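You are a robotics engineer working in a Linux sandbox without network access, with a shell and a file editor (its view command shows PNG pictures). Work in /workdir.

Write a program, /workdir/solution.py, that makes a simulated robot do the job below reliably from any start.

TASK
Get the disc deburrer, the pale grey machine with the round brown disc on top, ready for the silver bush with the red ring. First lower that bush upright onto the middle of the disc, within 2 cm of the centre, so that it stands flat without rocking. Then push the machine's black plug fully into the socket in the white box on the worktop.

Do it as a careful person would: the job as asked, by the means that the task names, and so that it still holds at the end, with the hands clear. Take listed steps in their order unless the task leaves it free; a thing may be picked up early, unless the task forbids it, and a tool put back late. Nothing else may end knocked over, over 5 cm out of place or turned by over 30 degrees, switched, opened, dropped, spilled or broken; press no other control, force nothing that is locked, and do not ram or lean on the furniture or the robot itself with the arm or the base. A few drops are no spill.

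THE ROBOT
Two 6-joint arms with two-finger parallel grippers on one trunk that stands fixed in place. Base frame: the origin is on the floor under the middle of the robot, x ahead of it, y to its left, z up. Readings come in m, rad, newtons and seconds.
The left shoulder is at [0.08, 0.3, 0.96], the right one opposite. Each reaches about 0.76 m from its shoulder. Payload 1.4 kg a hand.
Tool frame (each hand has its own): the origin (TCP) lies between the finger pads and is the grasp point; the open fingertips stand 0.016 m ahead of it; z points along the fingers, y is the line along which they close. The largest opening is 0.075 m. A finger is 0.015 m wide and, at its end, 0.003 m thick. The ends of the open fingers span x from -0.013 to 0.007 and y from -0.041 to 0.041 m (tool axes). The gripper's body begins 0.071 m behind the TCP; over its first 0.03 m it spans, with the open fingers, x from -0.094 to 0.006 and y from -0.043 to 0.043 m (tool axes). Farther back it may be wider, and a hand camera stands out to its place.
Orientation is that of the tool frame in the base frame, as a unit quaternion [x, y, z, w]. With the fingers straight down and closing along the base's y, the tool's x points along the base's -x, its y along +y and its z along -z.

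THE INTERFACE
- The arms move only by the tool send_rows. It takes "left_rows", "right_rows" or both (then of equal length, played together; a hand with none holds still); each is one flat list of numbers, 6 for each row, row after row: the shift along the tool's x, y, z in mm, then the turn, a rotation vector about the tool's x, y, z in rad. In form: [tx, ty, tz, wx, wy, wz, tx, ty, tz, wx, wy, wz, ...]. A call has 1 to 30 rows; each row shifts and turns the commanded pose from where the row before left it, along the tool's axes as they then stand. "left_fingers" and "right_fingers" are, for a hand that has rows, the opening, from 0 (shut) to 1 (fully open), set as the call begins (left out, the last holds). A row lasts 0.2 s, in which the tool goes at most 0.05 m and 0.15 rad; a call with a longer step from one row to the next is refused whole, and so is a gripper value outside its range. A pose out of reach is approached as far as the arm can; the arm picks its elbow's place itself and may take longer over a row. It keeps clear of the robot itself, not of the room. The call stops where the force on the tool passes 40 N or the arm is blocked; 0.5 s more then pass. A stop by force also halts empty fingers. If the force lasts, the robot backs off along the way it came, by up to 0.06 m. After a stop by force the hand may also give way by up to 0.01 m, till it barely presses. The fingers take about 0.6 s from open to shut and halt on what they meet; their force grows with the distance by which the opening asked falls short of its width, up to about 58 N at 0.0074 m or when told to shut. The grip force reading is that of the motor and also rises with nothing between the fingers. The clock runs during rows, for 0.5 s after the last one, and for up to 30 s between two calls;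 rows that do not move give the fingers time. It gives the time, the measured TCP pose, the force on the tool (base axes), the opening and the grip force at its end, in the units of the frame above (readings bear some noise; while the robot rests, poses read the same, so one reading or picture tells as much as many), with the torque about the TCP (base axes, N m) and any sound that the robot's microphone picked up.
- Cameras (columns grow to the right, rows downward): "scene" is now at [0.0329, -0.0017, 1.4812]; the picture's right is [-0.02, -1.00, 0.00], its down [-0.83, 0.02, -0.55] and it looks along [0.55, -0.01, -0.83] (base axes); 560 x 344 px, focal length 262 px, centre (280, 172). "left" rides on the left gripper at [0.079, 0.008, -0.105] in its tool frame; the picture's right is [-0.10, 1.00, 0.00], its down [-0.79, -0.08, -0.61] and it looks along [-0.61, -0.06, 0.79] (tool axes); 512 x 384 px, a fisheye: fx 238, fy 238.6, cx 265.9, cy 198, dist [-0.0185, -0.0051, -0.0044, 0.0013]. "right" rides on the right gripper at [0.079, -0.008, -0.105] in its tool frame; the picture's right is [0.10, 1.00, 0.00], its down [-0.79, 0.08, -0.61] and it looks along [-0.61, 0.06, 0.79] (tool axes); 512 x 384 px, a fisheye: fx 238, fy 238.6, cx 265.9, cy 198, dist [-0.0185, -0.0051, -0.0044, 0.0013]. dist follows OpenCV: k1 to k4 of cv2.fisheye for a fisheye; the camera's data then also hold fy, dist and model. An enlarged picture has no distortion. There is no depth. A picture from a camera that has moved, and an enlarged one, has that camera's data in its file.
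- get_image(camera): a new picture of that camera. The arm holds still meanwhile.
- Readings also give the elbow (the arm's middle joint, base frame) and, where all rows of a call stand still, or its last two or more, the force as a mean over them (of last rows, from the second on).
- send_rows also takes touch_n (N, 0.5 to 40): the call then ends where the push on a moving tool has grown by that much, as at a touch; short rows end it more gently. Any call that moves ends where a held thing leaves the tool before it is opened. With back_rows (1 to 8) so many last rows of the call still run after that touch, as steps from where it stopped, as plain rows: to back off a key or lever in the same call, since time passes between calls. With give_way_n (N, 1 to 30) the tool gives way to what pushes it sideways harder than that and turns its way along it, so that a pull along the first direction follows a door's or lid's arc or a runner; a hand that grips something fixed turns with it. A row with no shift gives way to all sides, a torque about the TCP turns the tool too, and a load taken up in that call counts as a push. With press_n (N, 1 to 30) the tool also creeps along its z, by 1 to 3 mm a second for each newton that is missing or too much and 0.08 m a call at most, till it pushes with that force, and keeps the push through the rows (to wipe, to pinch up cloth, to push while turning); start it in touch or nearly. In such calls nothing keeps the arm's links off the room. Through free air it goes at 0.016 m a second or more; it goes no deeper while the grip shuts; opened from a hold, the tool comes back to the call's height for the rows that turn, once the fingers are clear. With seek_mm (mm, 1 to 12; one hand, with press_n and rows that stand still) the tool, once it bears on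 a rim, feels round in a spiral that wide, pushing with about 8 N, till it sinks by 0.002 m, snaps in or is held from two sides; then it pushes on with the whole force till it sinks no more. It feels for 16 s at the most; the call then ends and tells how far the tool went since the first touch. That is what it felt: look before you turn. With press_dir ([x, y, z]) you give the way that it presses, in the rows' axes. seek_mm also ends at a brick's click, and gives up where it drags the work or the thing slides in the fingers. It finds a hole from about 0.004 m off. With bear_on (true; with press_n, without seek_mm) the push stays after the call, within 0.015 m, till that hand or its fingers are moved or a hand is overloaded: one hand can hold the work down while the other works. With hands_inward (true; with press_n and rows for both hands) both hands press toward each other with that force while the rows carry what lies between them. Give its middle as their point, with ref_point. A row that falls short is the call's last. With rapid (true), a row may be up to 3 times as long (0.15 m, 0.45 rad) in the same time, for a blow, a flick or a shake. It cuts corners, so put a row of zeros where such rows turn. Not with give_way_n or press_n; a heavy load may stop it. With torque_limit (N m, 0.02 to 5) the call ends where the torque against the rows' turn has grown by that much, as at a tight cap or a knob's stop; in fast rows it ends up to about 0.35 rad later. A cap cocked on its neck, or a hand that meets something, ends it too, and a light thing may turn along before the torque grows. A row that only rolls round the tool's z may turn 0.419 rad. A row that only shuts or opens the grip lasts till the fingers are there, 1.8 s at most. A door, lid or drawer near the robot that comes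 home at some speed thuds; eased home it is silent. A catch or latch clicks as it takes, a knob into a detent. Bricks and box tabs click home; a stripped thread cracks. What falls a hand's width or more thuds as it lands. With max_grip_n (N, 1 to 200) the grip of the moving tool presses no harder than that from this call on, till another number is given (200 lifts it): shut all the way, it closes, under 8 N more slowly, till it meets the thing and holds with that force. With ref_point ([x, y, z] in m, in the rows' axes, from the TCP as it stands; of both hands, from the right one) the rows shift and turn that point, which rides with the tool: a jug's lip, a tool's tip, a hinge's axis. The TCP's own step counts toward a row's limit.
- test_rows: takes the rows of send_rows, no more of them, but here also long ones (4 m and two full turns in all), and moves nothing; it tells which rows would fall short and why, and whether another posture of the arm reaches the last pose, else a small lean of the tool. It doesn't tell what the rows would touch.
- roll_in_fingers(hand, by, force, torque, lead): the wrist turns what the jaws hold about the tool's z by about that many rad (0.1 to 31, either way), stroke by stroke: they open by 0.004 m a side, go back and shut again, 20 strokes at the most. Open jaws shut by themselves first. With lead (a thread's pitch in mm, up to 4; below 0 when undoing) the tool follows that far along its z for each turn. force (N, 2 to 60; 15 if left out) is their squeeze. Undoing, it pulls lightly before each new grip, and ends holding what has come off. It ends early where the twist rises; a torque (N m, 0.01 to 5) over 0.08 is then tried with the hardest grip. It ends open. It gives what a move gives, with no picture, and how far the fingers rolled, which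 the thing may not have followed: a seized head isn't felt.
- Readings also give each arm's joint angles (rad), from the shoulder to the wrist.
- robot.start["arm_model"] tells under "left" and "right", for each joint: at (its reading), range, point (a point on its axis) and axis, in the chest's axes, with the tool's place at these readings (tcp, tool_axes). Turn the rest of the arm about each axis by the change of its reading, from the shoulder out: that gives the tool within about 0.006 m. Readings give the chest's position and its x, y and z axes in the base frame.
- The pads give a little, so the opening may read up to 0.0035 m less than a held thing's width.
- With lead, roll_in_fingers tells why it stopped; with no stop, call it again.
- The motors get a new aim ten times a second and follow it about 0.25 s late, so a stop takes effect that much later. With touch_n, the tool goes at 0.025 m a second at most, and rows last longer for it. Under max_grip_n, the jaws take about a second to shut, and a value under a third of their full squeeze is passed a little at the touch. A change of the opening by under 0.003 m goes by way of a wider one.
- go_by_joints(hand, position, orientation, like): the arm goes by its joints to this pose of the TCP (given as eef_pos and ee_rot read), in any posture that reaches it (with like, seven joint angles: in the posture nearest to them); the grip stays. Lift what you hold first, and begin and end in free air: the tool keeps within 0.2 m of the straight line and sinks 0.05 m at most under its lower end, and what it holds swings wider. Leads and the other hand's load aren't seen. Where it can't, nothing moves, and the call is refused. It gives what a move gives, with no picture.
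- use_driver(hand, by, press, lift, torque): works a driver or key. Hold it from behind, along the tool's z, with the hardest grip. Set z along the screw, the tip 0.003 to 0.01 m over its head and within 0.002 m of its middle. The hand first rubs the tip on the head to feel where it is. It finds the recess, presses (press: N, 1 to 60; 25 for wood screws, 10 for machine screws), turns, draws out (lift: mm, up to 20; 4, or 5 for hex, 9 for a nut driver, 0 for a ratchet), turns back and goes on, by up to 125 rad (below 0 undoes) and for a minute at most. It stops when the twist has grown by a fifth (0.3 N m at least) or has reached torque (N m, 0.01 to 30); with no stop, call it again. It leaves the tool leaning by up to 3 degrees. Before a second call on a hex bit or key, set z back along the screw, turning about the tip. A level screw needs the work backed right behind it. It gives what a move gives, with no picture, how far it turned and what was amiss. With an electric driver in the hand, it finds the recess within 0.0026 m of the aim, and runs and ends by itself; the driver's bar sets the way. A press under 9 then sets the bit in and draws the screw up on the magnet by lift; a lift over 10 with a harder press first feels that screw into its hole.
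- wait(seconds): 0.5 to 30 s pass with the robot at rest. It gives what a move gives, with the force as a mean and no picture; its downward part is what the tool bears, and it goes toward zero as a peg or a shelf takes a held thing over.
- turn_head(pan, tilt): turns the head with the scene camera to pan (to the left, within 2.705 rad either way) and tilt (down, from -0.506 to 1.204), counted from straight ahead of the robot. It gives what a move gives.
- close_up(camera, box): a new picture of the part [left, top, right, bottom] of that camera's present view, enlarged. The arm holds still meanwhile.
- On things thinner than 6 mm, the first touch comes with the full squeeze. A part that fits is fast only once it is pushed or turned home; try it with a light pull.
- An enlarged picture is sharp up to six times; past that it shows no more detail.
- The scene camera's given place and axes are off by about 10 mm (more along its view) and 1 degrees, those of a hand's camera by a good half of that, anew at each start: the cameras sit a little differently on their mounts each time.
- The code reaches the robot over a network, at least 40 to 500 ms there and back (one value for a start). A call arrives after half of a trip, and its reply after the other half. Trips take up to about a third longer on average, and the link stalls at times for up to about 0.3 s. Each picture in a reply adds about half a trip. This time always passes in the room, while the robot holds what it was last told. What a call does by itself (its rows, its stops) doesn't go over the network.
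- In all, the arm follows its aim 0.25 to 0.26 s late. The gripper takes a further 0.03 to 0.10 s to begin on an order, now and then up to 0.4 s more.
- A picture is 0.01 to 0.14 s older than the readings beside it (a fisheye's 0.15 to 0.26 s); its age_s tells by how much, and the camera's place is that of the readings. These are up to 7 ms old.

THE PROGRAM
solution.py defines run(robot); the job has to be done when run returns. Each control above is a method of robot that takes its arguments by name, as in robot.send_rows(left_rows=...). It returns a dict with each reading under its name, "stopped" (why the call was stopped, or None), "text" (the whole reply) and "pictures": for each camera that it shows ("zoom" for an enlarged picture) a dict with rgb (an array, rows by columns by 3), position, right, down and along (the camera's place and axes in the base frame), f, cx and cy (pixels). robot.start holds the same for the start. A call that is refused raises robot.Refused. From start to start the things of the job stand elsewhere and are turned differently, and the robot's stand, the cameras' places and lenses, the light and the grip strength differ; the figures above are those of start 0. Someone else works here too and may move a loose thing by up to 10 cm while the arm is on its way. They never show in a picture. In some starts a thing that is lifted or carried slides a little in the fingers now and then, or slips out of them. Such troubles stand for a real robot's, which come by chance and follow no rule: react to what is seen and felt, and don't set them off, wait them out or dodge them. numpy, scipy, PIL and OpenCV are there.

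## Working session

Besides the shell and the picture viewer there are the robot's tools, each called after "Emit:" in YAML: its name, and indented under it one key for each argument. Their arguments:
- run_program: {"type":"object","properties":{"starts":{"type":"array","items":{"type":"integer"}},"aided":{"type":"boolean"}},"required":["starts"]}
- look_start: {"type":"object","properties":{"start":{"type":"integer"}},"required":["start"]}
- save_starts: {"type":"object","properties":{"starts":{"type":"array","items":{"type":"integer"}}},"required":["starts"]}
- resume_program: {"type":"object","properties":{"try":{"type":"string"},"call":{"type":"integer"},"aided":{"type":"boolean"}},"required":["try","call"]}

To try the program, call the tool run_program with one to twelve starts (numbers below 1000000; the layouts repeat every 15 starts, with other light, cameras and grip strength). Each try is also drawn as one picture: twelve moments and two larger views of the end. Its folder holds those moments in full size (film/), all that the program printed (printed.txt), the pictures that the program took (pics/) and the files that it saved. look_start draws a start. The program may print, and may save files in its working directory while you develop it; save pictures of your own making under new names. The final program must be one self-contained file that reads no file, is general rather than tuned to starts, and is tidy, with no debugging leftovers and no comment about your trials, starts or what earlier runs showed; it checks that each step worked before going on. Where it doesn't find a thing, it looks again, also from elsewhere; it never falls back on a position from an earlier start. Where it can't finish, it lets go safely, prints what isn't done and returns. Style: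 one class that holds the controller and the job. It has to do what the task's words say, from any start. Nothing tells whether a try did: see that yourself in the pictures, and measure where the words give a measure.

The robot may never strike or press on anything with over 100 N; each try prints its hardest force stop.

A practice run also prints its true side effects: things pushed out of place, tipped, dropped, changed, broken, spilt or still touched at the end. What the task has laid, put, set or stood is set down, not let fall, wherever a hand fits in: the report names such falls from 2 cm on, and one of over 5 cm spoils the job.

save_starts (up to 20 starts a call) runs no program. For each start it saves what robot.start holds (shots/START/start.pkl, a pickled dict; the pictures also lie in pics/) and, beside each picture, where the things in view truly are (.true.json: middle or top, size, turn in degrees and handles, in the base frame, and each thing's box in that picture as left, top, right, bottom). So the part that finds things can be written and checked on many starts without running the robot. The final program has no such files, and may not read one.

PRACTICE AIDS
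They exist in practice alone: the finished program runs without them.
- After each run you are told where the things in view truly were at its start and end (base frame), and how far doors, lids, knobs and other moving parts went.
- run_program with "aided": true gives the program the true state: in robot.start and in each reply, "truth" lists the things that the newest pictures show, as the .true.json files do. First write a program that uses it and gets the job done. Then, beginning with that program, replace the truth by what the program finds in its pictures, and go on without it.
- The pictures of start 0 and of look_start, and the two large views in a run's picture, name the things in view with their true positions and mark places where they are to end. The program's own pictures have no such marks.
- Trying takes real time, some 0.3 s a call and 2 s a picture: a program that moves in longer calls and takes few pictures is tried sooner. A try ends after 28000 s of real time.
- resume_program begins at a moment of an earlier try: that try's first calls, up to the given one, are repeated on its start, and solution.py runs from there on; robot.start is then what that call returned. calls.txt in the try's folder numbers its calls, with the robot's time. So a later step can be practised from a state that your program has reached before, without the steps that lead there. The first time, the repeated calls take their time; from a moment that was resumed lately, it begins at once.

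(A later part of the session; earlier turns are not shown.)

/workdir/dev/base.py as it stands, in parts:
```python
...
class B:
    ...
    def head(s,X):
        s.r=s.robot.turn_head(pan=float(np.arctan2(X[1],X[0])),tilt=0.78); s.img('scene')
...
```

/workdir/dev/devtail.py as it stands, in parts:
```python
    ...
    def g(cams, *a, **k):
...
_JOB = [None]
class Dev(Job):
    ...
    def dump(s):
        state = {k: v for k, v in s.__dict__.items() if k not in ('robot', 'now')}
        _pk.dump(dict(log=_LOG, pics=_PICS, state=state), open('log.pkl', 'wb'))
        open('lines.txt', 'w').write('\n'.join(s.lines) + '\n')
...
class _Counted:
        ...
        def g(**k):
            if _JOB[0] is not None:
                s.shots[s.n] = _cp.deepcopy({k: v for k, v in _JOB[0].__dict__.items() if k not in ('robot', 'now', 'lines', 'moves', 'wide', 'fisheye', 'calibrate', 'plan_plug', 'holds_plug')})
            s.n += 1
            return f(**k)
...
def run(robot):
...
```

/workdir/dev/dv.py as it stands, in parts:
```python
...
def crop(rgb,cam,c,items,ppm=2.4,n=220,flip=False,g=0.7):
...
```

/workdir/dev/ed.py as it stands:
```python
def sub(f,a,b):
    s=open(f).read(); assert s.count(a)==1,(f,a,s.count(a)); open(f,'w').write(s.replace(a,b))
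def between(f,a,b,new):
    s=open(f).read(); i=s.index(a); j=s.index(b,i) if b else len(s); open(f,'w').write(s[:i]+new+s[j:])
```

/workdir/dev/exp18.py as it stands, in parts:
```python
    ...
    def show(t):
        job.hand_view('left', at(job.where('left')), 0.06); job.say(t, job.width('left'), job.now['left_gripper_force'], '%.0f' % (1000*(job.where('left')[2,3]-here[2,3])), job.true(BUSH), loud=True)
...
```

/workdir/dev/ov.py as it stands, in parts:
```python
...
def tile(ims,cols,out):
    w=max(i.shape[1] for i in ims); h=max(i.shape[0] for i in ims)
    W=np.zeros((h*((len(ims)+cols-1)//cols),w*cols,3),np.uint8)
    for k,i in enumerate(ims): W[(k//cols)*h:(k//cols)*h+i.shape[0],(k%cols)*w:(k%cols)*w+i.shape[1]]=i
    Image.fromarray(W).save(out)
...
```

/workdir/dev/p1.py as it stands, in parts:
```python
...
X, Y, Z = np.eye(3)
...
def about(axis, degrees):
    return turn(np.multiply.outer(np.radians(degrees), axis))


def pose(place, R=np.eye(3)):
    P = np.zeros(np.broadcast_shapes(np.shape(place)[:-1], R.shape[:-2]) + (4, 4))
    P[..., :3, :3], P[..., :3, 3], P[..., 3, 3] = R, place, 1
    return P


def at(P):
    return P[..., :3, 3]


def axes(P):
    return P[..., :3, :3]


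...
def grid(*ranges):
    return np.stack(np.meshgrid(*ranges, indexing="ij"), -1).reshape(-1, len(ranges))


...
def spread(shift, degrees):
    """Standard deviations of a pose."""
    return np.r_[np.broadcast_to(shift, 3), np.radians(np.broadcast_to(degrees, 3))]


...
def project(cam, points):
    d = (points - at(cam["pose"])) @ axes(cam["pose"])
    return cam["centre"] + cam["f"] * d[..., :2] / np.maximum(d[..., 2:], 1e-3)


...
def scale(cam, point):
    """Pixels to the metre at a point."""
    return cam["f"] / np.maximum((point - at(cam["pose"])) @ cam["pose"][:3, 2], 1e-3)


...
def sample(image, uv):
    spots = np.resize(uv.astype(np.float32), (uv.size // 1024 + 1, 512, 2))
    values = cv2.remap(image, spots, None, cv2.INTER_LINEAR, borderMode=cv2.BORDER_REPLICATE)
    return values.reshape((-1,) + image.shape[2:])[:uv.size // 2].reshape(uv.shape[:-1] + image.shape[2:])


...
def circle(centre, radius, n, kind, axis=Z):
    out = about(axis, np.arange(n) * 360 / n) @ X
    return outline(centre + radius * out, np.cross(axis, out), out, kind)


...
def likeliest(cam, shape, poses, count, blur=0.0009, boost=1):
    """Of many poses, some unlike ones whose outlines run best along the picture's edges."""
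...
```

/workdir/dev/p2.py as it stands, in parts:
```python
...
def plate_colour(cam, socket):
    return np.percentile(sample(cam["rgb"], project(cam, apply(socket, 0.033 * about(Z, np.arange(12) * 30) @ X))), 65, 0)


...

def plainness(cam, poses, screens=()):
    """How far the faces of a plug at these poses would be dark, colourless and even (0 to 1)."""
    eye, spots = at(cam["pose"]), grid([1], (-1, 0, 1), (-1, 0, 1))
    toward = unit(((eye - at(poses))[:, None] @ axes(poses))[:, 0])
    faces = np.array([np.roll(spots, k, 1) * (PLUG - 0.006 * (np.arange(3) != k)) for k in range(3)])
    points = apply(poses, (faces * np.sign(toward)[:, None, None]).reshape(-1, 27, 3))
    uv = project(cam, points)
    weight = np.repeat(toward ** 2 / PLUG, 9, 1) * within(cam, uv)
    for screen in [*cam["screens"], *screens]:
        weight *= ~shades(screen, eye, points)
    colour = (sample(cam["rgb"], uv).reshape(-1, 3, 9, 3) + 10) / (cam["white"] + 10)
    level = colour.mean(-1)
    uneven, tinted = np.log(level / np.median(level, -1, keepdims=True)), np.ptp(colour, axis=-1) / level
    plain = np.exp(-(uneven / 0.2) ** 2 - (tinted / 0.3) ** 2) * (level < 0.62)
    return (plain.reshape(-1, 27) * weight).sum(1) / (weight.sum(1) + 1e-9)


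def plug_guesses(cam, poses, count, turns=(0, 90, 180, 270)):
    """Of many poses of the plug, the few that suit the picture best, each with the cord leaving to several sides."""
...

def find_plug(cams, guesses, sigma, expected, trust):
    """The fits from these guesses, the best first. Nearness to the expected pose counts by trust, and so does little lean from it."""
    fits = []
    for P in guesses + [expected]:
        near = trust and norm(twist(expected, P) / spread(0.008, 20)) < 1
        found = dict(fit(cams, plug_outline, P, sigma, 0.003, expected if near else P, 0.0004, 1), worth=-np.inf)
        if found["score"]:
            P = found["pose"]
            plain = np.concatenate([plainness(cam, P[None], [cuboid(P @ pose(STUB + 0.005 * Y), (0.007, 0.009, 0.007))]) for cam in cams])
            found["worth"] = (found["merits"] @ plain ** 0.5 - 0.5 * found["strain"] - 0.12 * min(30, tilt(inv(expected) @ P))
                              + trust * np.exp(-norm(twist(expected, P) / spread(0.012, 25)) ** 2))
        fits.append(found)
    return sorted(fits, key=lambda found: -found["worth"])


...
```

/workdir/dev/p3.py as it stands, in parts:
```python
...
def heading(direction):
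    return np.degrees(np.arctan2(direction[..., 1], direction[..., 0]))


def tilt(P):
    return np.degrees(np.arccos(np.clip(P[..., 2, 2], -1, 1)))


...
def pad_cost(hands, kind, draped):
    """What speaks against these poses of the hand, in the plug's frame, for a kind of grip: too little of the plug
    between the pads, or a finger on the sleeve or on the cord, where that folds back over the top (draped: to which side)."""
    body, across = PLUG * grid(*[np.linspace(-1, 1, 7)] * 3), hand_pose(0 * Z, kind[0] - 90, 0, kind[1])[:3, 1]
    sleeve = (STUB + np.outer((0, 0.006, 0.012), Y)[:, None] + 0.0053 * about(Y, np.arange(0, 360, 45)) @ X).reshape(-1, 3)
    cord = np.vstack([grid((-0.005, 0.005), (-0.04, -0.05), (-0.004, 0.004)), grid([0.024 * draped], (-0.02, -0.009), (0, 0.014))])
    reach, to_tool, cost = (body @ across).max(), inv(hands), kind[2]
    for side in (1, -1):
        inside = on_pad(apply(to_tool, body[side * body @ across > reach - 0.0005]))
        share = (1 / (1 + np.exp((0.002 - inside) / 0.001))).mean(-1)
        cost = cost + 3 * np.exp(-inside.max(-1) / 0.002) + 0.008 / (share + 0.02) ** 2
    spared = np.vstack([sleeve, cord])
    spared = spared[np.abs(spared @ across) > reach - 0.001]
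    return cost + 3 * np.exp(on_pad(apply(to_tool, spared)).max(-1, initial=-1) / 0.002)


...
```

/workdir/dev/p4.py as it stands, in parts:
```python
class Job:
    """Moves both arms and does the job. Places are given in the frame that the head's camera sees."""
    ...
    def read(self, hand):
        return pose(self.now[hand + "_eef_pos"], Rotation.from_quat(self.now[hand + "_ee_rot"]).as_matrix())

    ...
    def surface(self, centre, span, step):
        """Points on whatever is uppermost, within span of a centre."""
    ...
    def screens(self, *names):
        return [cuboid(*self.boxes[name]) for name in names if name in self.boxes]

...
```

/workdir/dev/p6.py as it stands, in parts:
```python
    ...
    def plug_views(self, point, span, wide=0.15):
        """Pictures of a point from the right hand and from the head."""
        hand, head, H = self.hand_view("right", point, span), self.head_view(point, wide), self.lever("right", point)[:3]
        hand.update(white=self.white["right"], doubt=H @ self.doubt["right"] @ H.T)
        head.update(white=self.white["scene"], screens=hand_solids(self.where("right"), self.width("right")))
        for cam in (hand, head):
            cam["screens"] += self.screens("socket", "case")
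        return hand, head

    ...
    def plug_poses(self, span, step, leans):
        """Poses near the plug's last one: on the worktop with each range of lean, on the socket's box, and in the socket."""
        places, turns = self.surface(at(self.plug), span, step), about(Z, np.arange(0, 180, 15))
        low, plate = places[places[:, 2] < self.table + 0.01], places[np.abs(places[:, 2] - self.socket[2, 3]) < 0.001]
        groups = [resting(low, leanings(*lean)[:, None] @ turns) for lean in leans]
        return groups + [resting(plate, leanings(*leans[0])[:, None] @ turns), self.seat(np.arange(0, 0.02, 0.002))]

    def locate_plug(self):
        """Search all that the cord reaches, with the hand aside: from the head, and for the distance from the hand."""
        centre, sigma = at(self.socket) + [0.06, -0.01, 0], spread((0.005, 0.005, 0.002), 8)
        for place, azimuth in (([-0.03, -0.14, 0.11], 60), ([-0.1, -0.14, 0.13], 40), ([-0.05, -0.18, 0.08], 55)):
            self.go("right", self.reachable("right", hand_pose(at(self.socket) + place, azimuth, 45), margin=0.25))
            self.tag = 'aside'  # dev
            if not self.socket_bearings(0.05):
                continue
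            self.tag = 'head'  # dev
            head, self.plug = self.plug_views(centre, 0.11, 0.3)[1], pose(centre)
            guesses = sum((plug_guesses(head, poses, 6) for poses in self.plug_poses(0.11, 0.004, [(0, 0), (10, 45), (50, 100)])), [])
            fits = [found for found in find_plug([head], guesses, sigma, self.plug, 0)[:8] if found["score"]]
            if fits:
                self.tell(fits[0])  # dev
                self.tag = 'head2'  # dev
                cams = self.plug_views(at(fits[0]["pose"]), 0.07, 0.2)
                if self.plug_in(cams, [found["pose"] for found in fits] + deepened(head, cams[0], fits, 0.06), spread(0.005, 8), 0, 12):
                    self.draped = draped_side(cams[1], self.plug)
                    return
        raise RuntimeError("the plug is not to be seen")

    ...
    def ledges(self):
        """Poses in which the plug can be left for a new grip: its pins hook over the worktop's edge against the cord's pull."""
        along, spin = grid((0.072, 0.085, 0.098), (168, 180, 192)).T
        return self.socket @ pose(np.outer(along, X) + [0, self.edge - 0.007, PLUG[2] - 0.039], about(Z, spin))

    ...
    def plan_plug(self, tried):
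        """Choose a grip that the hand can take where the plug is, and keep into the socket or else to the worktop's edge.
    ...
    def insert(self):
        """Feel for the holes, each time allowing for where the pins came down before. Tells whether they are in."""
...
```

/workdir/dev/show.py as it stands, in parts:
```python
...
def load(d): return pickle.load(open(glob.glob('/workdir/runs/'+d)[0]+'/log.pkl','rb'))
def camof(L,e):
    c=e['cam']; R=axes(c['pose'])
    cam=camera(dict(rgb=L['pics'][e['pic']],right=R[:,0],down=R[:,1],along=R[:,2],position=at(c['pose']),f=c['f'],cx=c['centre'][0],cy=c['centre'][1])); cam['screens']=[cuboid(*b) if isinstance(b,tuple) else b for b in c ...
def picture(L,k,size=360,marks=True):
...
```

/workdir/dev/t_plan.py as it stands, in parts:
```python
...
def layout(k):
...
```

View /workdir/dev/t.png

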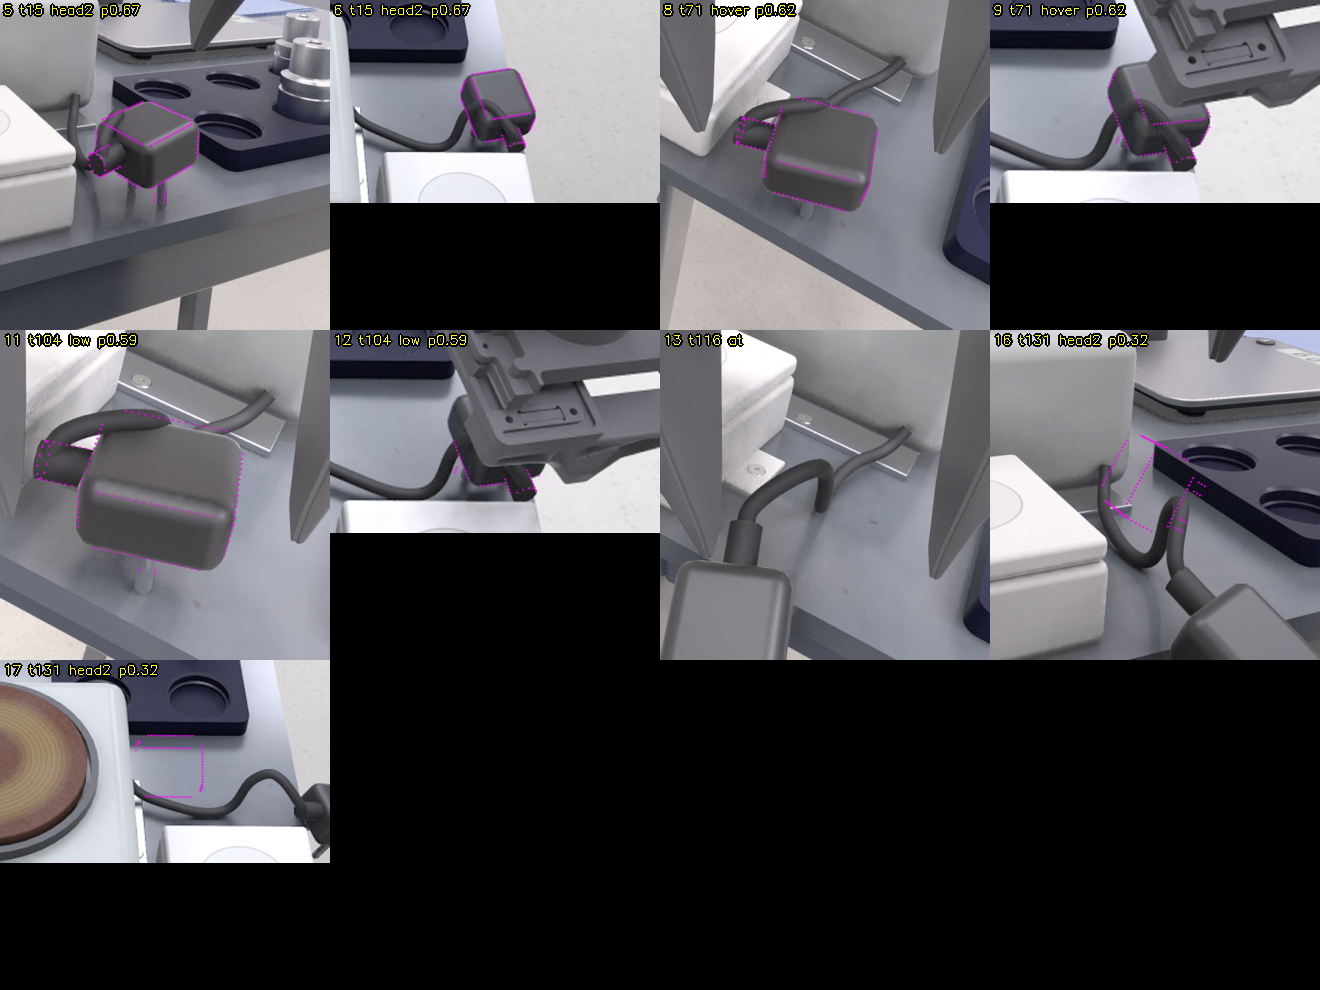

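```bash
cd /workdir/dev; cat dv.py; cat > t_h.py <<'EOF'
exec(open('/workdir/dev/show.py').read().split("if __name__")[0])
exec(open('/workdir/dev/p4.py').read()+open('/workdir/dev/p5.py').read()+open('/workdir/dev/p6.py').read())
def _mm(t): return np.round(t * [1000, 1000, 1000, 57.3, 57.3, 57.3][:len(t)], 1)
def cam2(L,e):
    c=camof(L,e); c.update({k:e['cam'][k] for k in ('white','doubt') if k in e['cam']}); return c
L=load('071_start14'); job=Job.__new__(Job); job.__dict__.update(L['state'])
es=[e for e in L['log'] if e['tag']=='head' and e['fn']=='find_plug']
e=es[1]; head=cam2(L,e); print(e['pic'], head['white'])
job.plug=pose(at(job.socket)+[0.06,-0.01,0])
true=job.socket@pose([0.079,-0.068,-0.043],about(Z,-162)@about(X,-27))@pose(0.0103*Z)
print('plain',plainness(head,true[None]), sample(head['rgb'],project(head,at(true)[None])))
for poses in job.plug_poses(0.11,0.004,[(0,0),(10,45),(50,100)]):
    t=time.time(); g=plug_guesses(head,poses,6); print(len(poses),'%.1f s'%(time.time()-t),[tuple(_mm(at(P)-at(job.socket)).round()) for P in g[::4]])
cv2.imwrite('t.png',picture(L,e['pic'],900)[...,::-1])
EOF
OMP_NUM_THREADS=1 python3 t_h.py 2>&1 | sed 's/np.float64//g'
```

```text
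import os
import pickle, sys, time
exec(open('/workdir/dev/p1.py').read()); exec(open('/workdir/dev/p2.py').read()); exec(open('/workdir/dev/p3.py').read())
from ov import tile, gam
from data import truth, pics
np.set_printoptions(precision=2,suppress=True,linewidth=170)
def crop(rgb,cam,c,items,ppm=2.4,n=220,flip=False,g=0.7):
    u=project(cam,c); k=ppm*1000/scale(cam,c)
    M=np.array([[k,0,0],[0,k,0]],float)*(-1 if flip else 1); M[:,2]=n/2-M[:,:2]@u
    im=gam(cv2.warpAffine(rgb,M,(n,n),flags=cv2.INTER_CUBIC),g)
    for shape,P,col in items:
        _,uv,_,_,_,w,_=seen_as(cam,shape,P)
        for q in uv[w>0]@M[:,:2].T+M[:,2]:
            cv2.circle(im,tuple(int(round(x*16)) for x in q),10,col,-1,cv2.LINE_AA,4)
    return im
def yaw(P): return np.degrees(np.arctan2(P[1,0],P[0,0]))
def tune(keys,items,shape,sigma,rounds=3,step=0.0008,reach=0.0015,steps={},**kw):
    """items: [cam,P]"""
    def ev(keep=False):
        tot=0
        for it in items:
            f=fit(it[0],shape,it[1],sigma,reach,prior=it[2] if len(it)>2 else None,**kw); tot+=f['score']
            if keep: it[1]=f['pose']
        return tot/len(items)
    best=ev(True)
    for r in range(rounds):
        for k in keys:
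            for d in(1,-1):
                d*=steps.get(k,step)/2**r; mv=False
                while True:
                    G[k]+=d; s=ev()
                    if s>best+3e-4: best=ev(True); mv=True
                    else: G[k]-=d; break
                if mv: break
        print('%.3f'%best,{k:round(G[k]*1000,2) for k in keys},flush=True)
15 [245.69 247.49 254.73]
plain [0.4] [[58.9  60.01 65.9 ]]
27528 0.3 s [((86.0), (12.0), (-8.0)), ((86.0), (32.0), (-8.0)), ((86.0), (12.0), (-8.0)), ((86.0), (16.0), (-8.0)), ((86.0), (20.0), (-8.0)), ((86.0), (20.0), (-8.0))]
550560 6.3 s [((86.0), (28.0), (-8.0)), ((86.0), (20.0), (-8.0)), ((86.0), (24.0), (-8.0)), ((86.0), (24.0), (-9.0)), ((86.0), (16.0), (-8.0)), ((86.0), (16.0), (-8.0))]
1651680 17.9 s [((102.0), (32.0), (-16.0)), ((102.0), (28.0), (-16.0)), ((102.0), (28.0), (-15.0)), ((102.0), (32.0), (-15.0)), ((102.0), (24.0), (-15.0)), ((90.0), (16.0), (-11.0))]
5304 0.1 s [((42.0), (-12.0), (31.0)), ((38.0), (28.0), (31.0)), ((38.0), (-12.0), (31.0)), ((38.0), (20.0), (31.0)), ((38.0), (36.0), (31.0)), ((38.0), (20.0), (31.0))]
10 0.0 s []
```

View /workdir/dev/t.png

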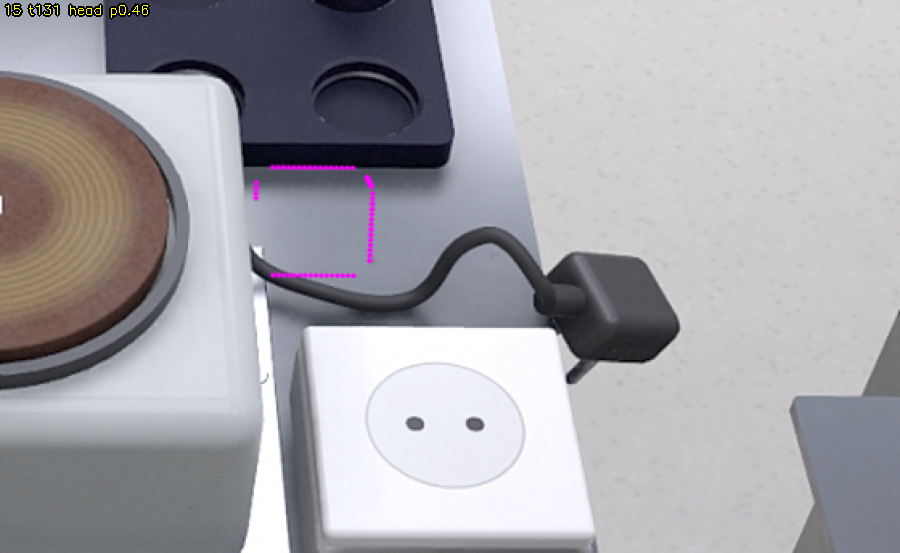

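```bash
cd /workdir/dev; cat > benchh.py <<'EOF'
exec(open('/workdir/dev/show.py').read().split("if __name__")[0])
out=[]
for d in sorted(glob.glob('/workdir/runs/0[4-9]*_start*')):
    if int(os.path.basename(d)[:3])<46 or not os.path.exists(d+'/log.pkl'): continue
    try: L=pickle.load(open(d+'/log.pkl','rb'))
    except Exception: continue
    S=L['state']; seen=set(); last=None
    if 'socket' not in S or 'T0' not in S or 'socket' not in S['T0']: continue
    for e in L['log']:
        if e['fn']!='find_plug' or e['tag']!='head' or e['pic'] in seen or L['pics'][e['pic']].shape[0]!=344: continue
        seen.add(e['pic']); T={t['name']:t for t in e['truth'] or []}
        if 'disc deburrer plug' not in T: continue
        t=T['disc deburrer plug']; ref=S['T0']['socket']['centre']; rel=np.array(t['centre'])-[ref[0],ref[1],0.909]
        cam=camof(L,e); w=560/scale(cam,at(S['socket']))
        if w<0.25 or (last is not None and norm(rel-last)<0.004): continue
        last=rel
        out.append(dict(run=os.path.basename(d),pic=L['pics'][e['pic']],cam=e['cam'],rel=rel,yaw=t.get('yaw'),tilt=t.get('tilt'),socket=S['socket'],boxes=S['boxes'],table=S['table']))
pickle.dump(out,open('benchh.pkl','wb')); print(len(out))
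for o in out:
    if (o['tilt'] or 0)>12 or o['rel'][2]>-0.01: print(o['run'],(o['rel']*1000).round(),o['yaw'],o['tilt'])
EOF
OMP_NUM_THREADS=1 python3 benchh.py
```

```text
58
046_start4 [ 71. -27. -20.] 79.0 64
046_start9 [ 79.  10. -17.] -11.0 31
047_start3 [ 71. -14. -14.] 48.0 28
048_start14 [ 79. -69. -43.] -160.0 26
048_start8 [ 68. -12. -20.] -166.0 43
058_start11 [101.  25. -18.] -145.0 50
058_start11 [ 92.  14. -20.] -75.0 90
058_start14 [104. -61. -28.] -150.0 40
058_start14 [ 84. -64. -42.] -164.0 28
058_start5 [111.  29. -20.] -74.0 66
058_start5 [123.  16. -18.] -74.0 51
063_start14 [ 67. -55. -21.] -146.0 59
067_start11 [ 91. -20. -18.] 159.0 81
068_start11 [126.  45. -17.] -128.0 50
069_start0 [ 63.  29. -19.] 3.0 33
069_start11 [107.  34. -19.] -116.0 43
069_start11 [ 95.  36. -19.] -123.0 66
069_start14 [ 82. -61. -40.] -180.0 25
071_start14 [ 79. -68. -43.] -162.0 27
```

```bash
cd /workdir/dev; cat > t_h.py <<'EOF'
exec(open('/workdir/dev/show.py').read().split("if __name__")[0])
exec(open('/workdir/dev/p4.py').read()+open('/workdir/dev/p5.py').read()+open('/workdir/dev/p6.py').read())
def _mm(t): return np.round(t * [1000, 1000, 1000, 57.3, 57.3, 57.3][:len(t)], 1)
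B=pickle.load(open('benchh.pkl','rb'))
res=[]
for o in B:
    job=Job.__new__(Job); job.socket,job.boxes,job.table=o['socket'],o['boxes'],o['table']
    cam=camof(dict(pics=[o['pic']]),dict(pic=0,cam=o['cam']))
    places=job.surface(at(job.socket)+[0.06,-0.01,0],0.11,0.004)
    true=at(job.socket)+o['rel']+0.008*Z
    circ=about(Z,np.arange(0,360,20))@X@axes(cam['pose']).T
    P=places+0.024*Z
    r=np.log(sample(cam['grey'],project(cam,P[:,None,None]+np.multiply.outer((0.004,0.009,0.032),circ))))
    inner=r[:,:2].reshape(len(P),-1)
    near=norm(project(cam,P)-project(cam,true),axis=1)/scale(cam,true)<0.004
    row=[]
    for s in (inner.max(1)-r[:,2].mean(1),inner.mean(1)-r[:,2].mean(1),np.percentile(inner,75,axis=1)-np.percentile(r[:,2],60,axis=1),inner.mean(1)-0.5*r[:,2].mean(1)):
        rank=np.argsort(np.argsort(s)); row.append(int(np.median(rank[near])) if near.any() else -1)
    res.append(row)
    if max(row)>150: print(o['run'],_mm(o['rel']),o['tilt'],row)
print(np.percentile(res,[50,90,100],axis=0))
EOF
OMP_NUM_THREADS=1 python3 t_h.py 2>&1 | tail -30
```

```text
049_start3 [ 94.  12. -18.] 0 [2513, 2403, 2814, 799]
049_start8 [ 85.  -5. -17.] 5 [849, 443, 538, 498]
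058_start11 [109.  26. -18.] 0 [2040, 816, 2541, 480]
058_start11 [101.  25. -18.] 50 [1274, 303, 441, 236]
058_start11 [ 92.  14. -20.] 90 [2854, 403, 211, 344]
058_start14 [ 87. -32. -18.] 7 [54, 196, 244, 358]
058_start14 [104. -61. -28.] 40 [49, 77, 81, 173]
058_start5 [ 81. -19. -18.] 1 [107, 231, 284, 410]
058_start5 [ 95. -14. -18.] 1 [1090, 639, 338, 631]
058_start5 [111.  29. -20.] 66 [1907, 1637, 2430, 594]
058_start5 [123.  16. -18.] 51 [2259, 1724, 2317, 580]
067_start11 [ 91. -20. -18.] 81 [2497, 433, 356, 503]
068_start11 [126.  45. -17.] 50 [2842, 202, 186, 186]
069_start0 [ 75.  30. -18.] 2 [993, 524, 325, 533]
069_start0 [ 63.  29. -19.] 33 [1716, 98, 57, 192]
069_start11 [109.  26. -18.] 0 [2039, 810, 2548, 483]
069_start11 [107.  34. -19.] 43 [1703, 170, 152, 144]
069_start11 [ 95.  36. -19.] 66 [1094, 111, 128, 121]
069_start14 [ 87. -32. -18.] 7 [51, 195, 240, 360]
069_start7 [ 72. -16. -18.] 4 [84, 207, 206, 396]
069_start8 [ 85.  -5. -17.] 5 [918, 457, 525, 508]
069_start8 [ 84. -10. -16.] 1 [456, 517, 363, 571]
069_start9 [103.   2. -18.] 3 [1296, 747, 504, 634]
070_start0 [ 75.  30. -18.] 2 [1010, 521, 339, 541]
070_start11 [109.  26. -18.] 0 [2029, 811, 2527, 501]
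070_start14 [ 87. -32. -18.] 7 [60, 187, 242, 353]
071_start14 [ 87. -32. -18.] 7 [61, 188, 265, 354]
[[1001.5  407.5  309.   478.5]
 [2342.  1817.  2543.1  681.3]
 [2854.  2579.  2814.   799. ]]
```

```bash
cd /workdir/dev; cat > t_h2.py <<'EOF'
exec(open('/workdir/dev/show.py').read().split("if __name__")[0])
B=pickle.load(open('benchh.pkl','rb')); ims=[]
for k in ([int(a) for a in sys.argv[1:]] or range(0,58,3)):
    o=B[k]; cam=camof(dict(pics=[o['pic']]),dict(pic=0,cam=o['cam']))
    true=at(o['socket'])+o['rel']+0.008*Z
    im=crop(o['pic'],cam,true,[],1.7,260,g=1.0).copy(); cv2.circle(im,(130,130),2,(255,0,0),-1); cv2.putText(im,'%d %s'%(k,o['run']),(3,14),0,0.45,(255,255,0),1); ims.append(im)
tile(ims,5,'t.png')
EOF
OMP_NUM_THREADS=1 python3 t_h2.py
```

```text
(no output)
```

View /workdir/dev/t.png

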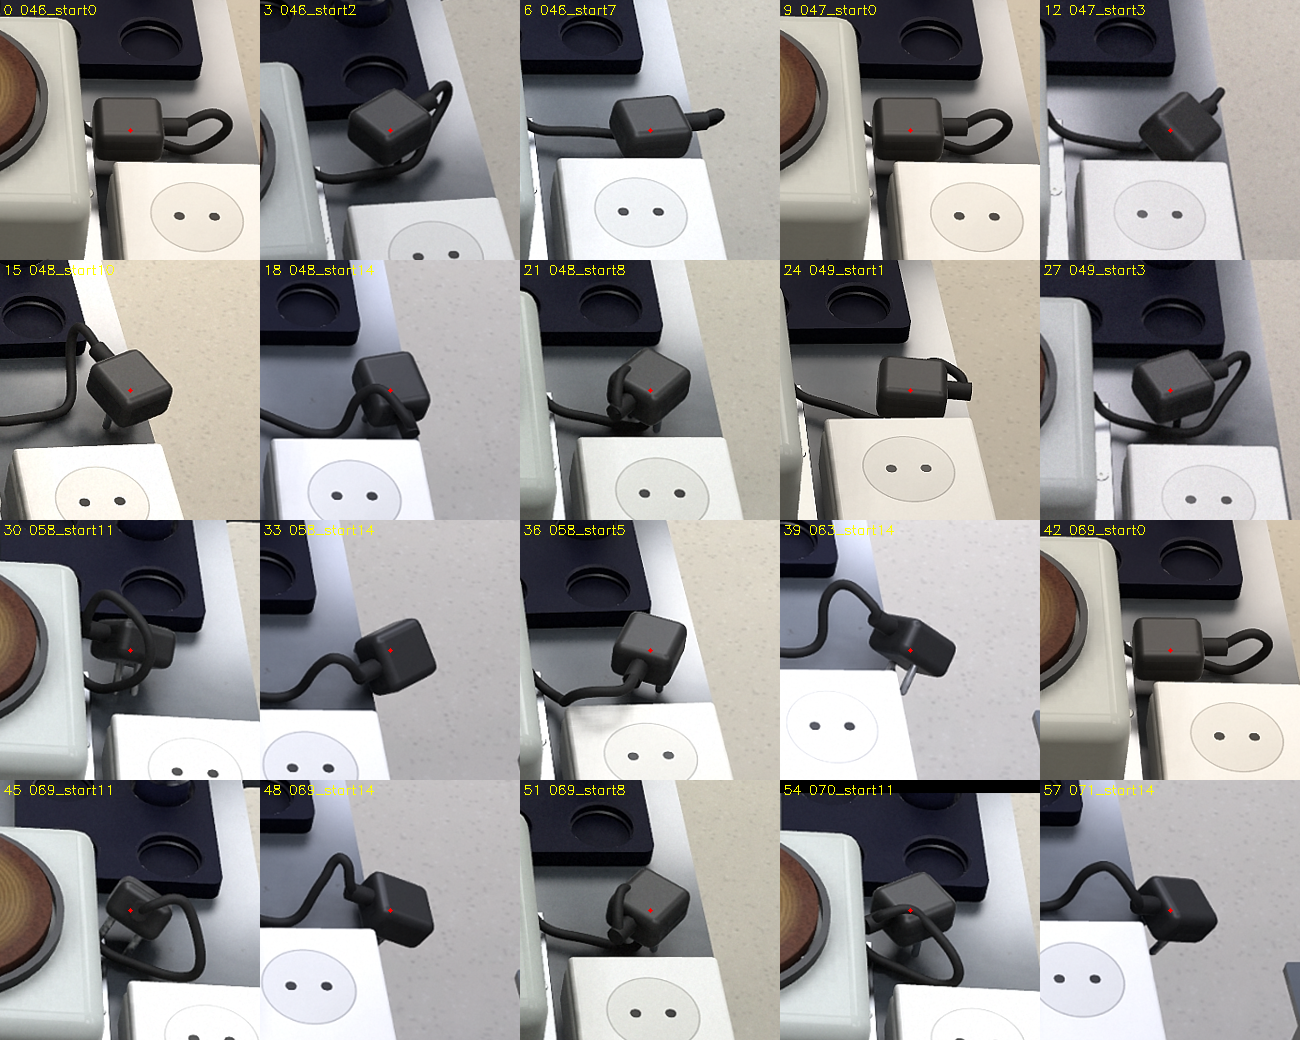

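```bash
cd /workdir/dev; cat bench2.py; cat t_c.py
```

```text
# pairs of hand and head pictures with the truth -> bench2.pkl
exec(open('/workdir/dev/bench.py').read().rsplit("if __name__",1)[0])
import json
from PIL import Image
def collect2(runs):
    out=[]
    for d in sorted(sum([glob.glob('/workdir/runs/%s_start*'%r) for r in runs],[])):
        try: L=load(d.split('/')[-1])
        except Exception as e: continue
        st=L['state']
        if 'T0' not in st or 'socket' not in st['T0']: continue
        files=sorted(glob.glob(d+'/pics/*_zoom.png')); metas=[json.load(open(f[:-3]+'json')) for f in files]
        key=[(round(m['f'],1),round(m['cx'],1),round(m['cy'],1)) for m in metas]
        def raw(i):
            m=metas[i]; R=Rotation.from_matrix(np.array([m[k] for k in('right','down','along')]).T).as_matrix()
            return dict(rgb=np.array(Image.open(files[i]).convert('RGB')),cam=dict(pose=pose(np.array(m['position']),R),f=m['f'],centre=np.array([m['cx'],m['cy']]),screens=[]))
        S=st['socket']; ref=st['T0']['socket']['centre']; head=None; aside=None; white={}
        for e in L['log']:
            if e['fn']=='find_socket' and e['tag']=='aside' and e['out']['pose'] is not None and len(e['args'])==3 and e['cam']['pose'][2,3]<1.3:
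                c=dict(e['cam']); c['pose']=S@inv(e['out']['pose'])@c['pose']; aside=dict(rgb=L['pics'][e['pic']],cam=c,white=plate_colour(camof(L,e),e['out']['pose']))
            if e['fn']!='find_plug' or len(e['args'])<5: continue
            T={t['name']:t for t in e['truth'] or []}.get('disc deburrer plug')
            if not T: continue
            c=np.array(T['centre'])-[ref[0],ref[1],.909]
            mv=[m for m in st['moves'] if m[7]<=e['t']+1e-6 and m[0]=='right']
            me=dict(rgb=L['pics'][e['pic']],cam=e['cam'],white=e['args'][1]); other=None
            if e['tag'][:4]=='head': white=e['args'][1]
            if e['tag']=='head2': head=me; other=aside
            elif e['tag']=='head': other=aside
            elif e['tag'] in('hover','low'): other=head
            elif e['tag'] in('over','aim','pushed'):
                k=[i for i in range(len(files)-1) if np.allclose(key[i],(e['cam']['f'],*e['cam']['centre']),atol=0.11) and metas[i+1]['position'][2]>1.3]
                k=[i for i in k if np.abs(raw(i)['rgb'].astype(int)-me['rgb']).mean()<0.5]
                if k: other=dict(raw(k[0]+1),white=white)
            if out and out[-1]['run']==d.split('/')[-1] and out[-1]['pic']==e['pic']: continue
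            out.append(dict(run=d.split('/')[-1],tag=e['tag'],pic=e['pic'],me=me,other=other,args=e['args'][1:],out=e['out'],c=c,yaw=T['yaw'],tilt=T.get('tilt',0),socket=S,boxes=st['boxes'],table=st['table'],machine=st['machine'],hand=mv[-1][3] if mv else None,width=mv[-1][6] if mv else None))
    return out
if __name__=='__main__':
    D=collect2(sys.argv[1:]); pickle.dump(D,open('bench2.pkl','wb'))
    import collections
    print(len(D),collections.Counter((it['tag'],it['other'] is not None) for it in D))
exec(open('/workdir/dev/bench.py').read().rsplit("if __name__",1)[0])
exec(open('/workdir/dev/p4.py').read()+open('/workdir/dev/p5.py').read()+open('/workdir/dev/p6.py').read())
def _mm(t): return t
G={}
D=pickle.load(open('bench2.pkl','rb'))
def cam2(v):
    c=camof(dict(pics=[v['rgb']]),dict(cam=v['cam'],pic=0)); c['white']=v['white']; c['screens']=[]; return c
class J(Job):
    tag=''
    def __init__(s,it):
        s.it=it; s.socket,s.boxes,s.table,s.machine=it['socket'],it['boxes'],it['table'],it['machine']; s.boxes=dict(s.boxes,table=(s.socket @ pose([0.32, 0.15, -0.089]), (0.4, 0.6, 0.05))); s.plug=it['args'][2]
    def say(s,*a,**k): pass
    def true(s): return ''
    def tell(s,f,tag=None): s.found=f
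    def where(s,h): return s.it['hand']
    def width(s,h): return s.it['width']
    def socket_bearings(s,*a): return True
    def go(s,*a,**k): return True
    def reachable(s,h,g,*a,**k): return g
    def plug_views(s,point,span,head=0.15):
        it=s.it; a,b=it['me'],it['other']
        if it['tag'][:4]=='head': a,b=b,a
        cams=[cam2(a)]+([cam2(b)] if b else [])
        if it['tag'][:4]!='head': cams[0]['screens']+=hand_solids(it['hand'],it['width'])[:2]
        if it['tag'] in('over','aim','pushed') and b: cams[1]['screens']+=hand_solids(it['hand'],it['width'])
        for c in cams: c['screens']+=s.screens('socket','case')
        return cams
def one(i):
    it=D[i]; j=J(it); t=it['tag']; t0=time.time()
    if t=='head':
        try: j.locate_plug(); ok=True
        except RuntimeError: ok=False
    elif t in('hover','low'): ok=j.plug_at_hand(0.024 if t=='hover' else 0.008)
    else:
        j.plug_held=inv(it['hand'])@j.plug; ok=j.plug_in_fingers()
    f=j.found
    return i,ok,err(it,f['pose']),f['score'],f['worth'],f.get('strain',0),time.time()-t0,f['pose'],f['merits'],f.get('unsure')
def bench(tags,show=True):
    from multiprocessing import Pool
    ks=[i for i,it in enumerate(D) if it['tag'] in tags and it['other'] is not None and (it['tag']=='head' or norm(err(it,it['args'][2])[:3])<15)]
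    seen=set(); ks=[i for i in ks if D[i]['tag']!='head' or not ((D[i]['run'],*np.round(D[i]['c'],3)) in seen or seen.add((D[i]['run'],*np.round(D[i]['c'],3))))]
    with Pool(2) as p: R=p.map(one,ks,1)
    for tag in tags:
        r=[x for x in R if D[x[0]]['tag']==tag]
        if not r: continue
        E=np.array([x[2] for x in r]); O=np.array([err(D[x[0]],D[x[0]]['out']['pose']) for x in r])
        print('%-7s n%d ok%d'%(tag,len(r),sum(x[1] for x in r)),'p80',np.round(np.percentile(np.abs(E),80,0),1),'old',np.round(np.percentile(np.abs(O),80,0),1),'med',np.round(np.median(E,0),1),'t %.1f'%np.mean([x[6] for x in r]),'worth',np.round(np.percentile([x[4] for x in r],[0,10,50])),'score',np.round(np.percentile([x[3] for x in r],[0,10,50]),2))
        for x in r:
            if show and (not x[1] or norm(x[2][:3])>5 or abs(x[2][3])>7 or abs(x[2][4])>7): print('   ',x[0],D[x[0]]['run'],x[1],np.round(x[2]),'tilt',D[x[0]]['tilt'],'%.2f w%.0f s%.1f'%x[3:6],np.round(x[8]))
    pickle.dump(R,open('bench_out.pkl','wb'))
if __name__=='__main__':
    for a in sys.argv[2:]: k,v=a.split('='); G[k]=eval(v)
    bench(sys.argv[1].split(','),len(sys.argv)<3)
```

```bash
cd /workdir/dev; cp p2.py old/p2_071.py; cp p6.py old/p6_071.py; python3 - <<'EOF'
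import sys; sys.path.insert(0,'/workdir/dev')
from ed import *
f='/workdir/dev/p2.py'
between(f,'def plainness(','    """How far the faces','''def dullness(cam, white):
    """How far each pixel is dark and colourless, as the plug is (0 to 1)."""
    colour = (cam["rgb"] + 10) / (white + 10).astype(np.float32)
    level = colour.mean(2)
    return np.exp(-(np.ptp(colour, axis=2) / level / 0.3) ** 2) / (1 + (level / 0.58) ** 8)


def plainness(cam, poses, screens=()):
''')
between(f,'    colour = (sample(cam["rgb"], uv).reshape','def find_plug(','''    level = sample(cam["grey"], uv).reshape(-1, 3, 9)
    even = np.exp(-(np.log(level / np.median(level, -1, keepdims=True)) / 0.25) ** 2).reshape(-1, 27)
    return (sample(cam["dull"], uv) * even * weight).sum(1) / (weight.sum(1) + 1e-9)


def plug_guesses(cam, poses, count, turns=(0, 90, 180, 270)):
    """Of many poses of the plug, the few that suit the picture best, each with the cord leaving to several sides."""
    if len(poses):
        dull = cv2.GaussianBlur(cam["dull"], (0, 0), 0.004 * scale(cam, at(poses[0])))
        poses = poses[sample(dull, project(cam, at(poses))) > 0.45]
    if not len(poses):
        return []
    plain = np.concatenate([plainness(cam, part) for part in np.array_split(poses, len(poses) // 5000 + 1)])
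    use = np.argsort(-plain)[:max(2000, len(poses) // 5)]
    return [P @ pose(0 * Z, about(Z, k)) for P in likeliest(cam, plug_body, poses[use], count, 0.0011, plain[use]) for k in turns]


''')
f='/workdir/dev/p6.py'
sub(f,'hand.update(white=self.white["right"], doubt','hand.update(dull=dullness(hand, self.white["right"]), doubt')
sub(f,'head.update(white=self.white["scene"], screens','head.update(dull=dullness(head, self.white["scene"]), screens')
sub('/workdir/dev/devtail.py',"view=n,","view=n, white=dict(_JOB[0].white),")
EOF
cat > t_h.py <<'EOF'
exec(open('/workdir/dev/show.py').read().split("if __name__")[0])
exec(open('/workdir/dev/p4.py').read()+open('/workdir/dev/p5.py').read()+open('/workdir/dev/p6.py').read())
def _mm(t): return np.round(t * [1000, 1000, 1000, 57.3, 57.3, 57.3][:len(t)], 1)
B=pickle.load(open('benchh.pkl','rb'))
def one(k):
    o=B[k]; t0=time.time()
    job=Job.__new__(Job); job.socket,job.boxes,job.table=o['socket'],o['boxes'],o['table']
    cam=camof(dict(pics=[o['pic']]),dict(pic=0,cam=o['cam'])); cam['dull']=dullness(cam,plate_colour(cam,job.socket)); cam['screens']=job.screens('socket','case')
    job.plug=pose(at(job.socket)+[0.06,-0.01,0]); true=at(job.socket)+o['rel']+0.008*Z
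    fits=job.plug_candidates(cam)
    miss=[norm(project(cam,at(f['pose']))-project(cam,true))/scale(cam,true)*1000 for f in fits]
    dy=[(heading(f['pose'][:3,0])-o['yaw']+180)%360-180 for f in fits]; dt=[tilt(f['pose'])-o['tilt'] for f in fits]
    good=[i for i in range(len(fits)) if miss[i]<9 and (abs(dy[i])<15 or o['tilt']>55) and abs(dt[i])<15]
    return k,o['run'],o['tilt'],good[:1],time.time()-t0,'%.0f mm yaw %.0f tilt %.0f w%.0f'%(miss[0],dy[0],dt[0],fits[0]['worth']) if fits else ''
if __name__=='__main__':
    from multiprocessing import Pool
    ks=[int(a) for a in sys.argv[1:]] or [k for k,o in enumerate(B) if o['tilt']>12 or k%3==0]
    with Pool(2) as p: R=p.map(one,ks,1)
    for r in R:
        if r[3]!=[0]: print(*r[:4],r[5])
    print(len(R),'first',sum(r[3]==[0] for r in R),'any',sum(bool(r[3]) for r in R),'t %.1f'%np.mean([r[4] for r in R]))
EOF
python3 - <<'EOF'
import sys; sys.path.insert(0,'/workdir/dev')
from ed import *
f='/workdir/dev/p6.py'
sub(f,'''    def locate_plug(self):''','''    def plug_candidates(self, head):
        """The best few fits to a picture from the head, anywhere that the cord reaches."""
        groups = self.plug_poses(0.1, 0.004, [(0, 0), (10, 45), (50, 100)])
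        guesses = sum((plug_guesses(head, poses, 6) for poses in groups), [])
        return [found for found in find_plug([head], guesses, spread((0.005, 0.005, 0.002), 8), self.plug, 0)[:8] if found["score"]]

    def locate_plug(self):''')
between(f,'            guesses = sum((plug_guesses(head, poses, 6) for poses in self.plug_poses(0.11','            if fits:','''            fits = self.plug_candidates(head)
''')
sub(f,'centre, sigma = at(self.socket) + [0.06, -0.01, 0], spread((0.005, 0.005, 0.002), 8)','centre = at(self.socket) + [0.06, -0.01, 0]')
EOF
time OMP_NUM_THREADS=1 python3 t_h.py
```

```text
5 046_start4 64 [] 33 mm yaw 102 tilt -55 w6
22 048_start8 43 [5] 5 mm yaw -156 tilt 42 w18
30 058_start11 50 [2] 4 mm yaw -179 tilt 2 w23
37 058_start5 66 [1] 20 mm yaw 81 tilt -62 w8
38 058_start5 51 [5] 6 mm yaw 100 tilt 35 w25
40 067_start11 81 [] 12 mm yaw 0 tilt 1 w22
41 068_start11 50 [] 7 mm yaw 174 tilt 49 w8
43 069_start0 33 [] 11 mm yaw 98 tilt 27 w8
45 069_start11 43 [4] 8 mm yaw -1 tilt 27 w15
32 first 23 any 28 t 11.2
real	3m3.448s
user	5m50.939s
sys	0m3.388s
```

```bash
cd /workdir/dev; python3 - <<'EOF'
import sys; sys.path.insert(0,'/workdir/dev')
from ed import *
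f='/workdir/dev/p3.py'
sub(f,'''    cord = np.vstack([grid((-0.005, 0.005), (-0.04, -0.05), (-0.004, 0.004)), grid([0.024 * draped], (-0.02, -0.009), (0, 0.014))])
''','''    cord = grid((-0.005, 0.005), (-0.04, -0.05), (-0.004, 0.004))
    if draped:
        cord = np.vstack([grid((-0.004, 0.01), (-0.036, -0.022), (0.01, 0.02)), grid([0.024], (-0.02, -0.008), (0, 0.016))]) * [draped, 1, 1]
''')
sub('/workdir/dev/p6.py','(168, 180, 192)','(170, 182, 194, 206)')
sub('/workdir/dev/p6.py','(0.072, 0.085, 0.098)','(0.076, 0.092)')
EOF
cat > /tmp/prof.py <<'EOF'
exec(open('/workdir/dev/t_plan.py').read().rsplit("if __name__",1)[0])
import cProfile,pstats
job,e=layout('14'); cProfile.run('job.plan_plug([])','/tmp/p.out'); pstats.Stats('/tmp/p.out').sort_stats('cumtime').print_stats(22)
EOF
OMP_NUM_THREADS=1 python3 /tmp/prof.py | cut -c1-150 | grep -v '^$' | head -32
```

```text
Traceback (most recent call last):
  File "/tmp/prof.py", line 1, in <module>
    exec(open('/workdir/dev/t_plan.py').read().rsplit("if __name__",1)[0])
    ~~~~^^^^^^^^^^^^^^^^^^^^^^^^^^^^^^^^^^^^^^^^^^^^^^^^^^^^^^^^^^^^^^^^^^
  File "<string>", line 1, in <module>
  File "<string>", line 2, in <module>
  File "<string>", line 4, in <module>
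ModuleNotFoundError: No module named 'ov'
```

```bash
cd /workdir/dev; cp /tmp/prof.py prof.py; OMP_NUM_THREADS=1 python3 prof.py | cut -c1-150 | grep -v '^$' | head -28
```

```text
 14 plan e 193 kind (180, 0) lean 25 yaw 0 roll 0 az 14 open 54 slant 0.0 gap 23.4 pads 0.4 ledge 4.3 cost 4.98 [ 0.  10.4  9.6]
Thu Dec 24 08:10:20 2026    /tmp/p.out
         197229 function calls (197226 primitive calls) in 20.590 seconds
   Ordered by: cumulative time
   List reduced from 243 to 22 due to restriction <22>
   ncalls  tottime  percall  cumtime  percall filename:lineno(function)
        1    0.000    0.000   20.590   20.590 {built-in method builtins.exec}
        1    0.000    0.000   20.590   20.590 <string>:1(<module>)
        1    0.019    0.019   20.590   20.590 <string>:572(plan_plug)
        5    0.003    0.001   14.652    2.930 <string>:132(crowding)
        6    0.033    0.006   14.650    2.442 <string>:146(clearance)
       42    2.096    0.050   13.522    0.322 <string>:78(distance)
     2562    8.242    0.003    8.242    0.003 {method 'reduce' of 'numpy.ufunc' objects}
     1410    0.002    0.000    5.387    0.004 {method 'max' of 'numpy.ndarray' objects}
        4    0.003    0.001    5.345    1.336 <string>:127(reachable)
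        4    0.016    0.004    5.326    1.332 <string>:68(feasible)
        4    0.598    0.149    5.116    1.279 <string>:54(solve)
        2    0.003    0.001    3.127    1.564 <string>:558(misfit)
       77    1.651    0.021    3.061    0.040 <string>:42(forward)
     1484    2.941    0.002    2.948    0.002 <string>:44(apply)
        1    0.000    0.000    2.830    2.830 <string>:569(resting)
       78    0.842    0.011    1.142    0.015 <string>:53(twist)
     1903    0.437    0.000    0.454    0.000 <string>:22(turn)
      324    0.039    0.000    0.382    0.001 <string>:110(pad_cost)
        6    0.170    0.028    0.364    0.061 <string>:85(hand_points)
```

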